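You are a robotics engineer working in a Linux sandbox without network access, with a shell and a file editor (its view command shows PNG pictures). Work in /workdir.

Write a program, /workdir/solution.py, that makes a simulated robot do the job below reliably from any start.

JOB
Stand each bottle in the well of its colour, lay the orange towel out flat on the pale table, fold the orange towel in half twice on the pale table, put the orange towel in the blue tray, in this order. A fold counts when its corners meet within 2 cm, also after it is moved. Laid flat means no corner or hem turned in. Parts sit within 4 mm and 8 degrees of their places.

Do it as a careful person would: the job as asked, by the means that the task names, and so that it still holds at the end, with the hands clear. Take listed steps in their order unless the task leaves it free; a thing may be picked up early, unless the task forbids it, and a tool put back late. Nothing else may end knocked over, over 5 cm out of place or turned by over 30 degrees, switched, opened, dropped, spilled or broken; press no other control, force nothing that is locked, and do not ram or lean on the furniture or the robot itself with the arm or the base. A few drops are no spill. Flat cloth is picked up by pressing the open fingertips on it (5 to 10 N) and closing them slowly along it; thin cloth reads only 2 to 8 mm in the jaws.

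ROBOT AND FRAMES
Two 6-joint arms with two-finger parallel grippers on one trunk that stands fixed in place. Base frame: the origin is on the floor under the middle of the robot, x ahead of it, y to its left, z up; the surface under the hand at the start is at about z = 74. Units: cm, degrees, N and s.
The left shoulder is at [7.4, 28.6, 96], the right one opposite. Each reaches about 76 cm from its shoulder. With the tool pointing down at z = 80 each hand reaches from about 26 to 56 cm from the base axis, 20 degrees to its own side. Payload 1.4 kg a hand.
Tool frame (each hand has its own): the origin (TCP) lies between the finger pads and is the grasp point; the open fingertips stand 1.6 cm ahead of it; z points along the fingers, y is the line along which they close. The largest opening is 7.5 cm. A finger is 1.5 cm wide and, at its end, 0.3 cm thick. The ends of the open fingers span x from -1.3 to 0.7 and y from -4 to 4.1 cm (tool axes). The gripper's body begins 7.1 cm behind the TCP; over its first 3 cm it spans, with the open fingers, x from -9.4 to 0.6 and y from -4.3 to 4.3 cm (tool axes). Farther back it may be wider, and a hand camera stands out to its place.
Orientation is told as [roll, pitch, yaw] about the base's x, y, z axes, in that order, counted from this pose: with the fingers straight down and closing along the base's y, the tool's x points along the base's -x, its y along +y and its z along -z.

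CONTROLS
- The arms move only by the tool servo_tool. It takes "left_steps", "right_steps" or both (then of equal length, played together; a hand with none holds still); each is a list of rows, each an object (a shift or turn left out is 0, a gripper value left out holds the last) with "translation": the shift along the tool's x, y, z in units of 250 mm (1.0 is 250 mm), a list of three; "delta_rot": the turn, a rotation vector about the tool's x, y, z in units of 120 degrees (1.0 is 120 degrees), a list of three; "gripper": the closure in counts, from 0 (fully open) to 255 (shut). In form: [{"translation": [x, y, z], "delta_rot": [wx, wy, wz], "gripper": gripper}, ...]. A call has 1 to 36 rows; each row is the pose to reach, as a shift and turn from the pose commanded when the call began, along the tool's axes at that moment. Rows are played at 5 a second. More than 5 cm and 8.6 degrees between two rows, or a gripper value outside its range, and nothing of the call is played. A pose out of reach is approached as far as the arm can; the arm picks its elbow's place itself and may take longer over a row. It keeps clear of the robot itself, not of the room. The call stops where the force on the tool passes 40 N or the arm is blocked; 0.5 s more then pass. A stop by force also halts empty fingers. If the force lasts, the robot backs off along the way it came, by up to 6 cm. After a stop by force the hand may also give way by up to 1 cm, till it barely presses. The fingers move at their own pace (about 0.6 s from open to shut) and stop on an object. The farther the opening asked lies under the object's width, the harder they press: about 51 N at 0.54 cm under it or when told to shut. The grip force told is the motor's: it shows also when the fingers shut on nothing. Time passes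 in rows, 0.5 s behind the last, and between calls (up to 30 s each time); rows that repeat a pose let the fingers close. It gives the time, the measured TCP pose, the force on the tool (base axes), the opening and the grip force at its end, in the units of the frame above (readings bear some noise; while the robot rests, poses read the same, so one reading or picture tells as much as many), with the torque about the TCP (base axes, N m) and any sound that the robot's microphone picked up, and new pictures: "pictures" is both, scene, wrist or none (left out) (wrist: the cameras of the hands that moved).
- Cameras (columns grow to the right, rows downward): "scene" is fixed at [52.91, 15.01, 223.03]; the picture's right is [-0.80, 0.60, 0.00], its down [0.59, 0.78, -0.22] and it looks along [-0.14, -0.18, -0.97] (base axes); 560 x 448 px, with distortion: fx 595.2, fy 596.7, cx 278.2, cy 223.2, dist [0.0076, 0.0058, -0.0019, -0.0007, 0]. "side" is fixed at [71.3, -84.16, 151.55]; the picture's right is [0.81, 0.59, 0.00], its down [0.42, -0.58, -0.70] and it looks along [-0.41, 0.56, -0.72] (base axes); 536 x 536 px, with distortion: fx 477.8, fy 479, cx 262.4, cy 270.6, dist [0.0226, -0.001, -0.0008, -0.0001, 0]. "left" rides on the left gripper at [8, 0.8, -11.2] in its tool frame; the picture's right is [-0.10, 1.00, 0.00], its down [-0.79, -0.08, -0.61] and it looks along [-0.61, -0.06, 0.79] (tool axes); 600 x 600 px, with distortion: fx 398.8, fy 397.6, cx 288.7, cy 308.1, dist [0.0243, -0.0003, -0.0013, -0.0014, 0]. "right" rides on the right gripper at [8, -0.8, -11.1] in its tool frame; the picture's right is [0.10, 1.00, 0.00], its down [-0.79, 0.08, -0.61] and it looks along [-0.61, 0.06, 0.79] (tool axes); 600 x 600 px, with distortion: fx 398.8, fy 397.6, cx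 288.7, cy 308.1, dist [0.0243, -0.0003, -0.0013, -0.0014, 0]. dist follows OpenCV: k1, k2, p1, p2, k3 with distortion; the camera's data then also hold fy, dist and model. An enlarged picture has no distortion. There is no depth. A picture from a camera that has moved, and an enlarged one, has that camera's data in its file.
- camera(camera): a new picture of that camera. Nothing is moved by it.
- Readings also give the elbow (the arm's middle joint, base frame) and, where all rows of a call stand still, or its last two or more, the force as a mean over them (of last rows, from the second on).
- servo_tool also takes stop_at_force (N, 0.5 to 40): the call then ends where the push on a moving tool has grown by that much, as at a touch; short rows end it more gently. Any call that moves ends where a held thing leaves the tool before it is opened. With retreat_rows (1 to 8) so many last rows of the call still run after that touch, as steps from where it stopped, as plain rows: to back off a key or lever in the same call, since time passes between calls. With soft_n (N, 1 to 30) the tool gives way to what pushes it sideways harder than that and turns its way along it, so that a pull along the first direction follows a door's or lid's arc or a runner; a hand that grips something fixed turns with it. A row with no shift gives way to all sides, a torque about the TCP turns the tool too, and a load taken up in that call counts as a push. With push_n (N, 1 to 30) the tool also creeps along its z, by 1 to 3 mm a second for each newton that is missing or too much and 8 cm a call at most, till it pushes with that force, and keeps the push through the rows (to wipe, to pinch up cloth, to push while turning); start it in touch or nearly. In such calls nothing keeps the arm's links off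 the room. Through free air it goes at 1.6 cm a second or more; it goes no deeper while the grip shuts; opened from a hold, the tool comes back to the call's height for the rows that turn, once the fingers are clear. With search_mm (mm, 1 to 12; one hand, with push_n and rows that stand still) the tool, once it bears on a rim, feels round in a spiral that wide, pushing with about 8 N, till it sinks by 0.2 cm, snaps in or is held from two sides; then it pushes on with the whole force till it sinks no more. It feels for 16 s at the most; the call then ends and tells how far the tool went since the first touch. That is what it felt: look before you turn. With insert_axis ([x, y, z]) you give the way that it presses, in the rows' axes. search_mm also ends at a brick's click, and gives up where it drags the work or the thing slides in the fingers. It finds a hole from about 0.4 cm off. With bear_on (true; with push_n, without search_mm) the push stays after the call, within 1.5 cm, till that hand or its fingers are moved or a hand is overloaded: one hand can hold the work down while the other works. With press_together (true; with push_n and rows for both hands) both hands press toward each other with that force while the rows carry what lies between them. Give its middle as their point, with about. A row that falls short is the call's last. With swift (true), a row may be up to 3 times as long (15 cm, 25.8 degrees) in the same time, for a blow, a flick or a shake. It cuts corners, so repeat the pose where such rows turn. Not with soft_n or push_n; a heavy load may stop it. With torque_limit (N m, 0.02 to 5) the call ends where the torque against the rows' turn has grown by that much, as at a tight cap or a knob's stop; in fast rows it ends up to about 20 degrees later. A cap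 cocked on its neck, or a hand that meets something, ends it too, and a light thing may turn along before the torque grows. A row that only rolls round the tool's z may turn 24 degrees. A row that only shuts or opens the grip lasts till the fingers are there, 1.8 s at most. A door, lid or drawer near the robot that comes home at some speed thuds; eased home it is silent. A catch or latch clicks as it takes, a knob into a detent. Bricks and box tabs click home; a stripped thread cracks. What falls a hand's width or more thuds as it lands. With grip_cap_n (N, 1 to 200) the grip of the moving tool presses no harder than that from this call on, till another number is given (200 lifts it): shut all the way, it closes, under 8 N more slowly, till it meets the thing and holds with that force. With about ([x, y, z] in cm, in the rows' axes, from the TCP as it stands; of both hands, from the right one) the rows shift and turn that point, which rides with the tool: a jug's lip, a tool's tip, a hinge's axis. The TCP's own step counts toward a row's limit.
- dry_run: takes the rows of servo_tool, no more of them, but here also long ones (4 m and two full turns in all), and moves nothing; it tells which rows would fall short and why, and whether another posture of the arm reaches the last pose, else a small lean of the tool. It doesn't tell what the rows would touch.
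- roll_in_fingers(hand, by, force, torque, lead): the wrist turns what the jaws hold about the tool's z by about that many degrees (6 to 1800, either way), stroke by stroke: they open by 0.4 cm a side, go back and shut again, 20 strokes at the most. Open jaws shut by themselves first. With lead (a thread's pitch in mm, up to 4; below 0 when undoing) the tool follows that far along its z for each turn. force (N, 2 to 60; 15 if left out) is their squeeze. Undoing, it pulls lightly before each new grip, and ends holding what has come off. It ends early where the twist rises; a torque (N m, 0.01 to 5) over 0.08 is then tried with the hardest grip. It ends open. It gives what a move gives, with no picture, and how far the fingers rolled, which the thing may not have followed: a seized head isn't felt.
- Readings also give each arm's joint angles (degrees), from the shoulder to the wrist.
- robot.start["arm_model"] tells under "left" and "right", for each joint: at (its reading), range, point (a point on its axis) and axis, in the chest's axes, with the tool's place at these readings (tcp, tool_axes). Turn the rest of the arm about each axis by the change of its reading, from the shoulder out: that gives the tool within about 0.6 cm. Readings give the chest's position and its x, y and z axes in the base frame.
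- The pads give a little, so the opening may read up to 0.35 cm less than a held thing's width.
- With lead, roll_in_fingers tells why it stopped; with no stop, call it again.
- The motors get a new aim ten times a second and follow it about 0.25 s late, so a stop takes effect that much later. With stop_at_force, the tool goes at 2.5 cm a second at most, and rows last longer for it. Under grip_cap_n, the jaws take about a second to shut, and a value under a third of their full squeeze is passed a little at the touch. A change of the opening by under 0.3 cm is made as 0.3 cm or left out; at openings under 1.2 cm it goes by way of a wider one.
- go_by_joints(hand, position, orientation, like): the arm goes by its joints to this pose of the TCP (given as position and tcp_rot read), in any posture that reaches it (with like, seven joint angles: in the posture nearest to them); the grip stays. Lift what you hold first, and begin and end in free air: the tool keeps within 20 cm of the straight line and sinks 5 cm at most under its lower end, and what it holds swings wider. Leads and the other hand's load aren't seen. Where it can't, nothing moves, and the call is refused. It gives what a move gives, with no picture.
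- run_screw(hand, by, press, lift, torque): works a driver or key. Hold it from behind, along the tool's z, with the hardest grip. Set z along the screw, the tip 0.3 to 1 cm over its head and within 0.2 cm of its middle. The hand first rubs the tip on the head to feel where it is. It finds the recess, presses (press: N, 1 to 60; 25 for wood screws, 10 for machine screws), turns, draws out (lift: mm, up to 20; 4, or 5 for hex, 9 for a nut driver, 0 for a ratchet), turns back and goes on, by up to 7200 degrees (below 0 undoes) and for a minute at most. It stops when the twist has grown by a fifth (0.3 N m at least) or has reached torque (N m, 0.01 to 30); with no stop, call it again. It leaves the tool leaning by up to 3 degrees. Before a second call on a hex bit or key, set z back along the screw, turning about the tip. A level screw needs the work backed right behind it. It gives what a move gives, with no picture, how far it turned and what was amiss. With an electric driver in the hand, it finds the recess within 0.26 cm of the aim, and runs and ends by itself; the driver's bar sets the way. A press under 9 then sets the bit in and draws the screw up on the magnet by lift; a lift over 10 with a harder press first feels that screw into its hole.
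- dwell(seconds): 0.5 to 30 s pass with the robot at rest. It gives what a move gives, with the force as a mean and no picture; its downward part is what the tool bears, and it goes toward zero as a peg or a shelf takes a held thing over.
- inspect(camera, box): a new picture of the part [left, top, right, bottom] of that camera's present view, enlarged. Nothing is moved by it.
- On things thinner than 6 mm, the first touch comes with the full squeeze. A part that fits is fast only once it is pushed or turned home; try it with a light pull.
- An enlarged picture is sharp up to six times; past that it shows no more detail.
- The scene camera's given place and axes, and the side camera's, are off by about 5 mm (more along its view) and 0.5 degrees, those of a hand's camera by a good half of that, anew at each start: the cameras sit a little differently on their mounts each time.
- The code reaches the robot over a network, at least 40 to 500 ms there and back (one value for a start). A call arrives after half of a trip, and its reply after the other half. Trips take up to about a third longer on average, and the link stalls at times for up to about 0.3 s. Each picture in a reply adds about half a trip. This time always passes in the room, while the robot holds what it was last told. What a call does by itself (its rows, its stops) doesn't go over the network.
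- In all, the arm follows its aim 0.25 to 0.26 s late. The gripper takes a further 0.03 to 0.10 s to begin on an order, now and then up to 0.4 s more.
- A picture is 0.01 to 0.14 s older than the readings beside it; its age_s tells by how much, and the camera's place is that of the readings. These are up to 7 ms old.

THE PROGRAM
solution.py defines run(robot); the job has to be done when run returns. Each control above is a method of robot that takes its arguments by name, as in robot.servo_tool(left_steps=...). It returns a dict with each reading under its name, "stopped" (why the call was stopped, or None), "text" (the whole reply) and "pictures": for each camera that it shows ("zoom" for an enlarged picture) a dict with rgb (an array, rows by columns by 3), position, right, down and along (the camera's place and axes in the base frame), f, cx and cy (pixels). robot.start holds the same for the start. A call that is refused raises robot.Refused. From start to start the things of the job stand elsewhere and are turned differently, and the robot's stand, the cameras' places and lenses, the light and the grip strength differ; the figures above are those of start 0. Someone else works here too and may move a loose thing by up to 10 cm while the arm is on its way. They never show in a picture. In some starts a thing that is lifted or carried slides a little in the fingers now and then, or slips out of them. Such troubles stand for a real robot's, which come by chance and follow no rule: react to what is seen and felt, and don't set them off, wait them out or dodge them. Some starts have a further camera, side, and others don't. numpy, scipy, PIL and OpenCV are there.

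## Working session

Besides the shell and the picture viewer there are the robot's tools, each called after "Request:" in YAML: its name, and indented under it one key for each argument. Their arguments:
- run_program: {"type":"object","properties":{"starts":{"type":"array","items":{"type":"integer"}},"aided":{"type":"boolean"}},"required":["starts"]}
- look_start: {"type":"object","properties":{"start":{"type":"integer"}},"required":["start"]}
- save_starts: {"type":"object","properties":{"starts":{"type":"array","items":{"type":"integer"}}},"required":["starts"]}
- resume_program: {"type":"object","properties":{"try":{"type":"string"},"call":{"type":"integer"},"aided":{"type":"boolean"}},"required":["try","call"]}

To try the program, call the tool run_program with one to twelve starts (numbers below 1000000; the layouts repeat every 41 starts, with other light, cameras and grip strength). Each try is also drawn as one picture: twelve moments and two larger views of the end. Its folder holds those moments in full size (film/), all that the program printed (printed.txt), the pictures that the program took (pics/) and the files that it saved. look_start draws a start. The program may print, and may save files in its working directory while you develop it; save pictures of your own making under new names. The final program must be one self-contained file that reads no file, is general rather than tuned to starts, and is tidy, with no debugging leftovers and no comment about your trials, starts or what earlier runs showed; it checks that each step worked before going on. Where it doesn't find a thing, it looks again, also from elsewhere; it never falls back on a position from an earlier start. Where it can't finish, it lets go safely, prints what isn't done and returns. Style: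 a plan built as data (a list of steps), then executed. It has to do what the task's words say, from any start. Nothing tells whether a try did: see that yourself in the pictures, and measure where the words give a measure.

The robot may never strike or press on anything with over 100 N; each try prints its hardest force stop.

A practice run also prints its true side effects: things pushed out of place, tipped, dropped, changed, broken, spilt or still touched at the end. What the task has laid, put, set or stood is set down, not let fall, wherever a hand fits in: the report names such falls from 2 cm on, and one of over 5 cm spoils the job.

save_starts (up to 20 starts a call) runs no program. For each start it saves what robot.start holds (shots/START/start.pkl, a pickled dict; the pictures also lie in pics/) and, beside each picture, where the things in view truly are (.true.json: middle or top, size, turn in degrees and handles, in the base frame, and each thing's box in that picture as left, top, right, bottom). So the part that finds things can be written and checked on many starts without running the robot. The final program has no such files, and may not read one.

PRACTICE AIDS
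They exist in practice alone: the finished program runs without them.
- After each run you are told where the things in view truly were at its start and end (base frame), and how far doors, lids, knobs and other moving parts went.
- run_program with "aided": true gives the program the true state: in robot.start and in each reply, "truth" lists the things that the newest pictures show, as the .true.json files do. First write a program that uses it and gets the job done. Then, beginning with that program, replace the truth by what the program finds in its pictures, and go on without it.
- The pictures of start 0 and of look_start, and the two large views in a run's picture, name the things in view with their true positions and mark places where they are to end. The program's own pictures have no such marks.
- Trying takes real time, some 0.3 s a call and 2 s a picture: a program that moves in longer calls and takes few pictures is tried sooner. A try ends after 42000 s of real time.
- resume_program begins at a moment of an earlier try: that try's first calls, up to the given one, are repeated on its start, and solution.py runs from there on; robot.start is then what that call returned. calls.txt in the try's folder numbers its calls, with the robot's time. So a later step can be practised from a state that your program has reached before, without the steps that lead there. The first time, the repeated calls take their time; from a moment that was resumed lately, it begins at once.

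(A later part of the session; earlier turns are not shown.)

```bash
cd /workdir && ls && wc -l solution.py src/*.py
```

```text
dev
pics
runs
shots
solution.py
src
src_bak050
src_bak055
src_bak056
src_bak058
src_bak059
src_bak060
src_bak061
src_bak062
src_bak063
src_bak066
start0
viz
  2667 solution.py
     1 src/all.py
    77 src/dbg.py
    22 src/e1.py
    22 src/e2.py
    26 src/e3.py
    74 src/lib0.py
   105 src/old_p6.py
   516 src/p1_base.py
   193 src/p2_reach.py
   150 src/p3_calibrate.py
   289 src/p4_see.py
   332 src/p5_bottles.py
   106 src/p6_towel_see.py
   204 src/p7_cloth.py
   709 src/p8_towel.py
    83 src/p9_job.py
    23 src/pat.py
    13 src/res.py
    57 src/t1.py
    14 src/t10.py
    11 src/t11.py
    23 src/t12.py
    29 src/t13.py
     5 src/t14.py
     9 src/t15.py
    19 src/t16.py
     7 src/t17.py
     5 src/t18.py
     5 src/t19.py
    27 src/t2.py
    30 src/t20.py
    26 src/t21.py
    42 src/t22.py
    40 src/t23.py
    38 src/t24.py
    21 src/t25.py
    19 src/t26.py
    19 src/t27.py
    22 src/t28.py
     5 src/t29.py
    40 src/t3.py
    15 src/t30.py
    42 src/t4.py
    40 src/t5.py
    35 src/t6.py
    37 src/t7.py
    19 src/t8.py
    15 src/t9.py
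     2 src/tb.py
    29 src/tcommon.py
    30 src/tfold.py
     2 src/tt.py
     2 src/tv.py
     6 src/var.py
  6399 total
```

Request:
run_program:
  starts: [1,10,2,13,3,9,11,6,4,12,5,7]
  aided: true

```text
start 1: the program ran to its end; ended at 385 s after 208 calls; force stops 0; side effects: none; picture: runs/068_start1/film.png
truly, at the start (base frame, cm): white bottle holder middle [42.2, 18.8, 76.3], turned 99.0 degrees; green treatment bottle middle [22.5, 14.3, 75.4], turned -95.0 degrees; blue treatment bottle middle [33.1, 31.7, 78.9], turned -95.0 degrees; yellow treatment bottle middle [32.4, 14.5, 78.9], turned 77.0 degrees; purple treatment bottle middle [23.4, 23.0, 75.4], turned -79.0 degrees; red treatment bottle middle [32.7, 26.5, 78.9], turned -95.0 degrees; orange towel middle [45.4, -12.2, 76.6], its own corners [[54.3, -11.2, 74.3], [49.4, -0.2, 74.3], [42.5, 0.2, 75.2], [36.4, -21.6, 74.3]], 23% lying open; pale table top [55.0, -29.2, 74.0], turned 90.0 degrees; towel tray top [41.8, -51.8, 74.4], turned -81.0 degrees; small project board middle [37.7, 20.8, 74.4], turned -95.0 degrees
truly, at the end (base frame, cm): white bottle holder middle [42.2, 18.8, 76.3], turned 99.0 degrees; green treatment bottle middle [22.5, 14.3, 75.4], turned -95.0 degrees; blue treatment bottle middle [33.1, 31.7, 78.9], turned -95.0 degrees; yellow treatment bottle middle [32.4, 14.5, 78.9], turned 77.0 degrees; purple treatment bottle middle [23.4, 23.0, 75.4], turned -79.0 degrees; red treatment bottle middle [32.7, 26.5, 78.9], turned -95.0 degrees; orange towel middle [42.6, -51.6, 75.7], its own corners [[53.1, -44.6, 76.6], [52.5, -45.5, 75.2], [50.9, -42.9, 74.7], [53.5, -43.2, 75.3]], 27% lying open; pale table top [55.0, -29.2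, 74.0], turned 90.0 degrees; towel tray top [41.8, -51.8, 74.4], turned -81.0 degrees; small project board middle [37.7, 20.8, 74.4], turned -95.0 degrees; blue tray middle [41.8, -51.8, 75.7], turned -81.0 degrees
The job is done.

start 10: the program ran to its end; ended at 326 s after 171 calls; force stops 0; side effects: drip towel is still touched; picture: runs/068_start10/film.png
truly, at the start (base frame, cm): white bottle holder middle [45.3, 24.2, 76.3], turned -90.0 degrees; green treatment bottle middle [37.9, 16.4, 78.9], turned -61.0 degrees; blue treatment bottle middle [33.8, 26.9, 78.9], turned -10.0 degrees; yellow treatment bottle middle [26.3, 10.6, 75.5], turned 97.0 degrees; purple treatment bottle middle [26.3, 31.7, 75.4], turned -89.0 degrees; red treatment bottle middle [39.5, 25.5, 78.9], turned -164.0 degrees; orange towel middle [37.0, -18.4, 76.3], its own corners [[46.6, -17.7, 74.3], [39.5, -7.4, 74.3], [29.9, -6.1, 77.4], [27.7, -29.0, 74.5]], 30% lying open; pale table top [55.0, -29.2, 74.0], turned 90.0 degrees; towel tray top [43.9, -53.8, 74.4], turned -79.0 degrees; small project board middle [40.3, 24.2, 74.4], turned -90.0 degrees; blue tray middle [43.9, -53.8, 75.7], turned -79.0 degrees
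truly, at the end (base frame, cm): white bottle holder middle [45.3, 24.2, 76.3], turned -90.0 degrees; green treatment bottle middle [37.9, 16.4, 78.9], turned -61.0 degrees; blue treatment bottle middle [33.8, 26.9, 78.9], turned -10.0 degrees; yellow treatment bottle middle [26.3, 10.6, 75.5], turned 97.0 degrees; purple treatment bottle middle [26.3, 31.7, 75.4], turned -89.0 degrees; red treatment bottle middle [39.5, 25.5, 78.9], turned -164.0 degrees; orange towel middle [37.9, -17.1, 75.9], its own corners [[51.2, -16.4, 80.8], [28.8, -14.8, 78.8], [30.1, -30.6, 74.3], [50.8, -16.4, 76.8]], 30% lying open; pale table top [55.0, -29.2, 74.0], turned 90.0 degrees; towel tray top [43.9, -53.8, 74.4], turned -79.0 degrees; blue tray middle [43.9, -53.8, 75.7], turned -79.0 degrees; small project board middle [40.3, 24.2, 74.4], turned -90.0 degrees
capped

start 2: the program ran to its end; ended at 361 s after 240 calls; force stops 0; side effects: none; picture: runs/068_start2/film.png
truly, at the start (base frame, cm): white bottle holder middle [46.1, 17.3, 76.3], turned -96.0 degrees; green treatment bottle middle [37.7, 18.7, 78.9], turned -87.0 degrees; blue treatment bottle middle [24.8, 32.8, 75.4], turned -86.0 degrees; yellow treatment bottle middle [38.3, 9.1, 78.9], turned 84.0 degrees; purple treatment bottle middle [25.3, 23.3, 75.4], turned -92.0 degrees; red treatment bottle middle [44.6, 33.3, 78.9], turned -111.0 degrees; orange towel middle [39.8, -19.7, 76.1], its own corners [[49.2, -21.7, 74.3], [44.4, -11.1, 74.3], [38.6, -7.0, 76.5], [25.6, -27.2, 74.5]], 30% lying open; pale table top [55.0, -29.2, 74.0], turned 90.0 degrees; towel tray top [39.4, -49.1, 74.4], turned -108.0 degrees; small project board middle [39.7, 21.2, 74.4], turned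 -86.0 degrees; blue tray middle [39.4, -49.1, 75.7], turned -108.0 degrees
truly, at the end (base frame, cm): white bottle holder middle [46.1, 17.3, 76.3], turned -96.0 degrees; green treatment bottle middle [37.7, 18.7, 78.9], turned -87.0 degrees; blue treatment bottle middle [24.8, 32.8, 75.4], turned -86.0 degrees; yellow treatment bottle middle [38.3, 9.1, 78.9], turned 84.0 degrees; purple treatment bottle middle [25.3, 23.3, 75.4], turned -92.0 degrees; red treatment bottle middle [44.6, 33.3, 78.9], turned -111.0 degrees; orange towel middle [40.7, -48.9, 76.5], its own corners [[49.2, -48.4, 76.5], [50.3, -48.7, 74.8], [51.0, -47.9, 75.4], [51.2, -47.0, 76.5]], 20% lying open; pale table top [55.0, -29.2, 74.0], turned 90.0 degrees; towel tray top [39.9, -49.2, 74.4], turned -109.0 degrees; blue tray middle [39.9, -49.2, 75.7], turned -109.0 degrees; small project board middle [39.7, 21.2, 74.4], turned -86.0 degrees; folded teal t-shirt middle [37.9, -91.9, 76.9], turned -89.0 degrees; folded teal t-shirt middle [39.6, -91.4, 74.9], turned -91.0 degrees
lay the towel out flat: the towel's corners are out of reach
fold the towel in half again: the right hand holds no cloth
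lay the towel out flat: no tip of the towel is in reach
lay the towel out flat: no tip of the towel is in reach
lay the towel out flat: no tip of the towel is in reach
lay the towel out flat: no tip of the towel is in reach
lay the towel out flat: no tip of the towel is in reach
lay the towel out flat: no tip of the towel is in reach
lay the towel out flat: no tip of the towel is in reach
capped

start 13: the program ran to its end; ended at 326 s after 190 calls; force stops 0; side effects: drip towel is still touched; picture: runs/068_start13/film.png
truly, at the start (base frame, cm): white bottle holder middle [43.4, 20.4, 76.3], turned -91.0 degrees; green treatment bottle middle [34.6, 20.2, 78.9], turned -92.0 degrees; blue treatment bottle middle [24.7, 17.2, 75.4], turned 82.0 degrees; yellow treatment bottle middle [37.7, 25.5, 78.9], turned -84.0 degrees; purple treatment bottle middle [23.6, 27.2, 75.4], turned 89.0 degrees; red treatment bottle middle [29.8, 32.6, 78.9], turned 13.0 degrees; orange towel middle [43.4, -13.8, 76.3], its own corners [[53.1, -15.5, 74.3], [47.8, -4.5, 74.3], [40.6, -0.3, 75.6], [30.6, -23.1, 74.5]], 30% lying open; pale table top [55.0, -29.2, 74.0], turned 90.0 degrees; towel tray top [39.0, -45.3, 74.4], turned -96.0 degrees; small project board middle [38.4, 20.5, 74.4], turned -91.0 degrees; blue tray middle [39.0, -45.3, 75.7], turned -96.0 degrees
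truly, at the end (base frame, cm): white bottle holder middle [43.4, 20.4, 76.3], turned -91.0 degrees; green treatment bottle middle [34.6, 20.2, 78.9], turned -92.0 degrees; blue treatment bottle middle [24.7, 17.2, 75.4], turned 82.0 degrees; yellow treatment bottle middle [37.7, 25.5, 78.9], turned -84.0 degrees; purple treatment bottle middle [23.6, 27.2, 75.4], turned 89.0 degrees; red treatment bottle middle [29.8, 32.6, 78.9], turned 13.0 degrees; orange towel middle [43.7, -14.5, 74.8], its own corners [[29.2, -24.2, 74.3], [58.3, -24.6, 74.3], [57.5, -25.4, 74.9], [29.7, -25.3, 74.7]], 47% lying open; pale table top [55.0, -29.2, 74.0], turned 90.0 degrees; towel tray top [39.0, -45.4, 74.4], turned -96.0 degrees; small project board middle [38.4, 20.5, 74.4], turned -91.0 degrees; blue tray middle [39.0, -45.4, 75.7], turned -96.0 degrees
fold the towel in half again: the right hand holds no cloth
fold the towel in half again: the right hand holds no cloth
fold the towel in half again: the right hand holds no cloth
fold the towel in half again: the right hand holds no cloth
capped

start 3: the program ran to its end; ended at 313 s after 168 calls; force stops 0; side effects: drip towel is still touched; picture: runs/068_start3/film.png
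truly, at the start (base frame, cm): white bottle holder middle [40.6, 24.0, 76.3], turned -78.0 degrees; green treatment bottle middle [36.4, 7.2, 78.9], turned 128.0 degrees; blue treatment bottle middle [28.3, 33.6, 75.4], turned -8.0 degrees; yellow treatment bottle middle [28.9, 14.8, 78.9], turned 100.0 degrees; purple treatment bottle middle [42.7, 7.7, 78.9], turned 132.0 degrees; red treatment bottle middle [30.5, 21.4, 78.9], turned -98.0 degrees; orange towel middle [38.9, -24.3, 76.2], its own corners [[48.3, -25.7, 74.3], [42.6, -15.4, 74.3], [36.8, -11.0, 74.3], [25.9, -32.5, 74.5]], 29% lying open; pale table top [55.0, -34.3, 74.0], turned 90.0 degrees; towel tray top [47.6, -54.4, 74.4], turned -116.0 degrees; small project board middle [35.2, 15.5, 74.4], turned -98.0 degrees; blue tray middle [47.6, -54.4, 75.7], turned -116.0 degrees
truly, at the end (base frame, cm): white bottle holder middle [40.6, 24.0, 76.3], turned -78.0 degrees; green treatment bottle middle [36.4, 7.2, 78.9], turned 128.0 degrees; blue treatment bottle middle [28.3, 33.6, 75.4], turned -8.0 degrees; yellow treatment bottle middle [28.9, 14.8, 78.9], turned 100.0 degrees; purple treatment bottle middle [42.7, 7.7, 78.9], turned 132.0 degrees; red treatment bottle middle [30.5, 21.4, 78.9], turned -98.0 degrees; orange towel middle [41.0, -19.3, 74.8], its own corners [[26.6, -29.5, 74.6], [54.2, -29.8, 74.4], [54.7, -30.3, 75.0], [27.0, -30.1, 74.9]], 46% lying open; pale table top [55.0, -34.3, 74.0], turned 90.0 degrees; towel tray top [47.6, -54.4, 74.4], turned -116.0 degrees; small project board middle [35.2, 15.5, 74.4], turned -98.0 degrees; blue tray middle [47.6, -54.4, 75.7], turned -116.0 degrees
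fold the towel in half again: a layer of the towel was left behind
capped

start 9: the program ran to its end; ended at 389 s after 195 calls; force stops 0; side effects: none; picture: runs/068_start9/film.png
truly, at the start (base frame, cm): white bottle holder middle [39.9, 16.7, 76.3], turned -88.0 degrees; green treatment bottle middle [29.6, 11.1, 78.9], turned -88.0 degrees; blue treatment bottle middle [25.7, 20.1, 78.9], turned -21.0 degrees; yellow treatment bottle middle [30.8, 3.9, 78.9], turned 156.0 degrees; purple treatment bottle middle [31.0, 19.9, 78.9], turned 99.0 degrees; red treatment bottle middle [20.6, 8.6, 75.4], turned 91.0 degrees; orange towel middle [32.2, -23.2, 76.2], its own corners [[41.1, -23.7, 74.3], [34.7, -13.2, 74.3], [26.4, -10.9, 77.2], [22.1, -33.0, 74.3]], 29% lying open; pale table top [50.0, -34.3, 74.0], turned 90.0 degrees; towel tray top [37.1, -58.0, 74.4], turned -65.0 degrees; small project board middle [34.9, 16.5, 74.4], turned -88.0 degrees; blue tray middle [37.1, -58.0, 75.7], turned -65.0 degrees
truly, at the end (base frame, cm): white bottle holder middle [39.9, 16.7, 76.3], turned -88.0 degrees; green treatment bottle middle [29.6, 11.1, 78.9], turned -88.0 degrees; blue treatment bottle middle [25.7, 20.1, 78.9], turned -21.0 degrees; yellow treatment bottle middle [30.8, 3.9, 78.9], turned 156.0 degrees; purple treatment bottle middle [31.0, 19.9, 78.9], turned 99.0 degrees; red treatment bottle middle [20.6, 8.6, 75.4], turned 91.0 degrees; orange towel middle [42.0, -19.9, 74.7], its own corners [[29.2, -31.6, 75.6], [55.5, -30.0, 76.4], [56.2, -29.5, 74.3], [29.3, -31.0, 74.3]], 49% lying open; pale table top [50.0, -34.3, 74.0], turned 90.0 degrees; towel tray top [37.1, -58.0, 74.4], turned -65.0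 degrees; blue tray middle [37.1, -58.0, 75.7], turned -65.0 degrees; small project board middle [34.9, 16.5, 74.4], turned -88.0 degrees
fold the towel in half again: a layer of the towel was left behind
capped

start 11: the program ran to its end; ended at 304 s after 172 calls; force stops 0; side effects: drip towel is still touched; picture: runs/068_start11/film.png
truly, at the start (base frame, cm): white bottle holder middle [42.6, 19.4, 76.3], turned -87.0 degrees; green treatment bottle middle [28.9, 15.6, 78.9], turned -141.0 degrees; blue treatment bottle middle [31.6, 30.8, 78.9], turned 25.0 degrees; yellow treatment bottle middle [32.7, 8.4, 78.9], turned -87.0 degrees; purple treatment bottle middle [36.7, 17.8, 78.9], turned 15.0 degrees; red treatment bottle middle [30.2, 23.9, 78.9], turned 21.0 degrees; orange towel middle [38.7, -17.5, 76.5], its own corners [[47.2, -16.7, 74.3], [39.1, -7.1, 74.3], [38.0, -8.1, 76.3], [30.3, -28.1, 74.3]], 23% lying open; pale table top [55.0, -29.2, 74.0], turned 90.0 degrees; towel tray top [48.2, -51.1, 74.4], turned -78.0 degrees; small project board middle [37.6, 19.1, 74.4], turned -87.0 degrees
truly, at the end (base frame, cm): white bottle holder middle [42.6, 19.4, 76.3], turned -87.0 degrees; green treatment bottle middle [28.9, 15.6, 78.9], turned -141.0 degrees; blue treatment bottle middle [31.6, 30.8, 78.9], turned 25.0 degrees; yellow treatment bottle middle [32.7, 8.4, 78.9], turned -87.0 degrees; purple treatment bottle middle [36.7, 17.8, 78.9], turned 15.0 degrees; red treatment bottle middle [30.2, 23.9, 78.9], turned 21.0 degrees; orange towel middle [42.0, -16.9, 75.0], its own corners [[26.4, -26.1, 75.0], [55.6, -27.3, 74.3], [55.9, -27.6, 75.3], [30.8, -28.4, 74.8]], 47% lying open; pale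 table top [55.0, -29.2, 74.0], turned 90.0 degrees; towel tray top [48.2, -51.1, 74.4], turned -78.0 degrees; small project board middle [37.6, 19.1, 74.4], turned -87.0 degrees; blue tray middle [48.2, -51.1, 75.7], turned -78.0 degrees
fold the towel in half again: a layer of the towel was left behind
capped

start 6: the program ran to its end; ended at 308 s after 181 calls; force stops 0; side effects: drip towel is still touched; picture: runs/068_start6/film.png
truly, at the start (base frame, cm): white bottle holder middle [46.3, 24.2, 76.3], turned 96.0 degrees; green treatment bottle middle [36.6, 36.8, 78.9], turned 87.0 degrees; blue treatment bottle middle [36.1, 49.4, 75.5], turned 172.0 degrees; yellow treatment bottle middle [35.8, 21.3, 78.9], turned -87.0 degrees; purple treatment bottle middle [44.2, 42.6, 78.9], turned 178.0 degrees; red treatment bottle middle [37.2, 43.8, 78.9], turned -112.0 degrees; orange towel middle [46.3, -8.6, 76.3], its own corners [[55.5, -7.9, 74.3], [47.2, 1.2, 74.3], [38.4, 1.6, 78.1], [38.9, -21.4, 74.4]], 27% lying open; pale table top [55.0, -19.2, 74.0], turned 90.0 degrees; towel tray top [45.7, -39.9, 74.4], turned -110.0 degrees; small project board middle [40.7, 32.0, 74.4], turned -87.0 degrees; blue tray middle [45.7, -39.9, 75.7], turned -110.0 degrees
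truly, at the end (base frame, cm): white bottle holder middle [46.3, 24.2, 76.3], turned 96.0 degrees; green treatment bottle middle [36.6, 36.8, 78.9], turned 87.0 degrees; blue treatment bottle middle [36.1, 49.4, 75.5], turned 172.0 degrees; yellow treatment bottle middle [35.8, 21.3, 78.9], turned -87.0 degrees; purple treatment bottle middle [44.2, 42.6, 78.9], turned 178.0 degrees; red treatment bottle middle [37.2, 43.8, 78.9], turned -112.0 degrees; orange towel middle [43.4, -8.9, 74.9], its own corners [[29.1, -18.8, 74.3], [56.8, -19.8, 74.3], [56.8, -20.3, 75.1], [28.9, -19.5, 75.5]], 45% lying open; pale table top [55.0, -19.2, 74.0], turned 90.0 degrees; towel tray top [46.8, -42.2, 74.4], turned -113.0 degrees; blue tray middle [46.8, -42.2, 75.7], turned -113.0 degrees; small project board middle [40.7, 32.0, 74.4], turned -87.0 degrees; folded teal t-shirt middle [37.9, -81.9, 76.9], turned -89.0 degrees; folded teal t-shirt middle [39.6, -81.4, 74.9], turned -91.0 degrees
fold the towel in half again: a layer of the towel was left behind
capped

start 4: the program ran to its end; ended at 430 s after 241 calls; force stops 0; side effects: none; picture: runs/068_start4/film.png
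truly, at the start (base frame, cm): white bottle holder middle [44.4, 22.1, 76.3], turned -88.0 degrees; green treatment bottle middle [30.7, 33.8, 78.9], turned -176.0 degrees; blue treatment bottle middle [37.3, 33.7, 78.9], turned 178.0 degrees; yellow treatment bottle middle [25.8, 12.1, 75.4], turned -90.0 degrees; purple treatment bottle middle [25.0, 21.0, 75.4], turned -89.0 degrees; red treatment bottle middle [38.7, 18.8, 78.9], turned 2.0 degrees; orange towel middle [48.8, -18.5, 76.2], its own corners [[57.8, -18.0, 74.3], [49.9, -8.6, 74.3], [44.1, -5.4, 75.5], [37.6, -28.9, 74.5]], 30% lying open; pale table top [55.0, -29.2, 74.0], turned 90.0 degrees; towel tray top [39.5, -53.4, 74.4], turned -112.0 degrees; small project board middle [39.4, 22.0, 74.4], turned -88.0 degrees
truly, at the end (base frame, cm): white bottle holder middle [44.4, 22.1, 76.3], turned -88.0 degrees; green treatment bottle middle [30.7, 33.8, 78.9], turned -176.0 degrees; blue treatment bottle middle [37.3, 33.7, 78.9], turned 178.0 degrees; yellow treatment bottle middle [25.8, 12.1, 75.4], turned -90.0 degrees; purple treatment bottle middle [25.0, 21.0, 75.4], turned -89.0 degrees; red treatment bottle middle [38.7, 18.8, 78.9], turned 2.0 degrees; orange towel middle [40.4, -53.2, 75.7], its own corners [[53.5, -51.6, 75.1], [51.6, -49.9, 76.0], [52.2, -49.8, 74.7], [52.8, -52.2, 75.9]], 27% lying open; pale table top [55.0, -29.2, 74.0], turned 90.0 degrees; towel tray top [39.5, -53.4, 74.4], turned -112.0 degrees; blue tray middle [39.5, -53.4, 75.7], turned -112.0 degrees; small project board middle [39.4, 22.0, 74.4], turned -88.0 degrees
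capped

start 12: the program ran to its end; ended at 377 s after 175 calls; force stops 0; side effects: towel tray was pushed out of place; picture: runs/068_start12/film.png
truly, at the start (base frame, cm): white bottle holder middle [44.7, 19.0, 76.3], turned -92.0 degrees; green treatment bottle middle [34.0, 14.2, 78.9], turned -92.0 degrees; blue treatment bottle middle [35.8, 36.8, 75.4], turned -174.0 degrees; yellow treatment bottle middle [33.8, 9.0, 78.9], turned -92.0 degrees; purple treatment bottle middle [34.2, 19.4, 78.9], turned -92.0 degrees; red treatment bottle middle [25.9, 32.1, 75.4], turned -93.0 degrees; orange towel middle [43.6, -19.0, 76.2], its own corners [[52.9, -18.7, 74.3], [46.9, -7.7, 74.3], [40.5, -5.7, 74.7], [32.1, -26.5, 74.5]], 29% lying open; pale table top [55.0, -29.2, 74.0], turned 90.0 degrees; towel tray top [37.3, -43.7, 74.4], turned -111.0 degrees; blue tray middle [37.3, -43.7, 75.7], turned -111.0 degrees; small project board middle [39.7, 19.2, 74.4], turned -92.0 degrees
truly, at the end (base frame, cm): white bottle holder middle [44.7, 19.0, 76.3], turned -92.0 degrees; green treatment bottle middle [34.0, 14.2, 78.9], turned -92.0 degrees; blue treatment bottle middle [35.8, 36.8, 75.4], turned -174.0 degrees; yellow treatment bottle middle [33.8, 9.0, 78.9], turned -92.0 degrees; purple treatment bottle middle [34.2, 19.4, 78.9], turned -92.0 degrees; red treatment bottle middle [25.9, 32.1, 75.4], turned -93.0 degrees; orange towel middle [51.3, -15.5, 74.6], its own corners [[30.8, -30.4, 74.3], [30.0, -1.0, 74.3], [63.0, -1.4, 74.9], [58.7, -28.6, 78.0]], 79% lying open; pale table top [55.0, -29.2, 74.0], turned 90.0 degrees; towel tray top [35.0, -49.0, 74.4], turned -111.0 degrees; blue tray middle [35.0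, -49.0, 75.7], turned -111.0 degrees; small project board middle [39.7, 19.2, 74.4], turned -92.0 degrees
capped

start 5: the program ran to its end; ended at 446 s after 219 calls; force stops 0; side effects: towel tray was pushed out of place; picture: runs/068_start5/film.png
truly, at the start (base frame, cm): white bottle holder middle [46.7, 17.2, 76.3], turned 84.0 degrees; green treatment bottle middle [37.3, 15.7, 78.9], turned -4.0 degrees; blue treatment bottle middle [29.0, 34.2, 78.9], turned 99.0 degrees; yellow treatment bottle middle [23.8, 18.9, 75.4], turned 87.0 degrees; purple treatment bottle middle [32.3, 5.8, 75.4], turned 1.0 degrees; red treatment bottle middle [22.9, 27.0, 75.4], turned -88.0 degrees; orange towel middle [43.9, -14.3, 76.3], its own corners [[53.4, -16.0, 74.3], [47.9, -5.4, 74.3], [41.7, -1.5, 74.3], [32.6, -25.2, 74.4]], 29% lying open; pale table top [55.0, -29.2, 74.0], turned 90.0 degrees; towel tray top [40.7, -42.1, 74.4], turned -84.0 degrees; small project board middle [38.2, 22.9, 74.4], turned -89.0 degrees; blue tray middle [40.7, -42.1, 75.7], turned -84.0 degrees
truly, at the end (base frame, cm): white bottle holder middle [46.7, 17.2, 76.3], turned 84.0 degrees; green treatment bottle middle [37.3, 15.7, 78.9], turned -4.0 degrees; blue treatment bottle middle [29.0, 34.2, 78.9], turned 99.0 degrees; yellow treatment bottle middle [23.8, 18.9, 75.4], turned 87.0 degrees; purple treatment bottle middle [32.3, 5.8, 75.4], turned 1.0 degrees; red treatment bottle middle [22.9, 27.0, 75.4], turned -88.0 degrees; orange towel middle [42.4, -18.5, 74.6], its own corners [[30.9, -31.7, 75.5], [57.7, -26.0, 76.1], [58.2, -26.4, 74.3], [30.8, -31.0, 74.3]], 49% lying open; pale table top [55.0, -29.2, 74.0], turned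 90.0 degrees; towel tray top [41.3, -49.4, 74.4], turned -84.0 degrees; small project board middle [38.2, 22.9, 74.4], turned -89.0 degrees; blue tray middle [41.3, -49.4, 75.7], turned -84.0 degrees
fold the towel in half again: a layer of the towel was left behind
capped

start 7: the program ran to its end; ended at 361 s after 193 calls; force stops 0; side effects: none; picture: runs/068_start7/film.png
truly, at the start (base frame, cm): white bottle holder middle [42.7, 35.1, 76.3], turned -106.0 degrees; green treatment bottle middle [45.7, 15.0, 78.9], turned -13.0 degrees; blue treatment bottle middle [23.2, 35.1, 75.4], turned -89.0 degrees; yellow treatment bottle middle [23.2, 19.1, 75.4], turned 93.0 degrees; purple treatment bottle middle [34.3, 10.3, 78.9], turned -41.0 degrees; red treatment bottle middle [32.0, 28.0, 78.9], turned -87.0 degrees; orange towel middle [42.6, -12.8, 76.1], its own corners [[52.1, -14.5, 74.3], [46.8, -3.7, 74.3], [40.5, 0.1, 76.6], [30.2, -21.7, 74.5]], 30% lying open; pale table top [55.0, -29.2, 74.0], turned 90.0 degrees; towel tray top [38.4, -48.6, 74.4], turned -89.0 degrees; small project board middle [37.8, 23.1, 74.4], turned -87.0 degrees; blue tray middle [38.4, -48.6, 75.7], turned -89.0 degrees
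truly, at the end (base frame, cm): white bottle holder middle [42.7, 35.1, 76.3], turned -106.0 degrees; green treatment bottle middle [45.7, 15.0, 78.9], turned -13.0 degrees; blue treatment bottle middle [23.2, 35.1, 75.4], turned -89.0 degrees; yellow treatment bottle middle [23.2, 19.1, 75.4], turned 93.0 degrees; purple treatment bottle middle [34.3, 10.3, 78.9], turned -41.0 degrees; red treatment bottle middle [32.0, 28.0, 78.9], turned -87.0 degrees; orange towel middle [39.3, -50.4, 76.2], its own corners [[49.7, -46.3, 76.9], [49.1, -44.9, 74.7], [49.1, -42.8, 74.8], [50.2, -46.0, 75.9]], 22% lying open; pale table top [55.0, -29.2, 74.0], turned 90.0 degrees; towel tray top [38.4, -48.6, 74.4], turned -89.0 degrees; blue tray middle [38.4, -48.6, 75.7], turned -89.0 degrees; small project board middle [37.8, 23.1, 74.4], turned -87.0 degrees
capped
```

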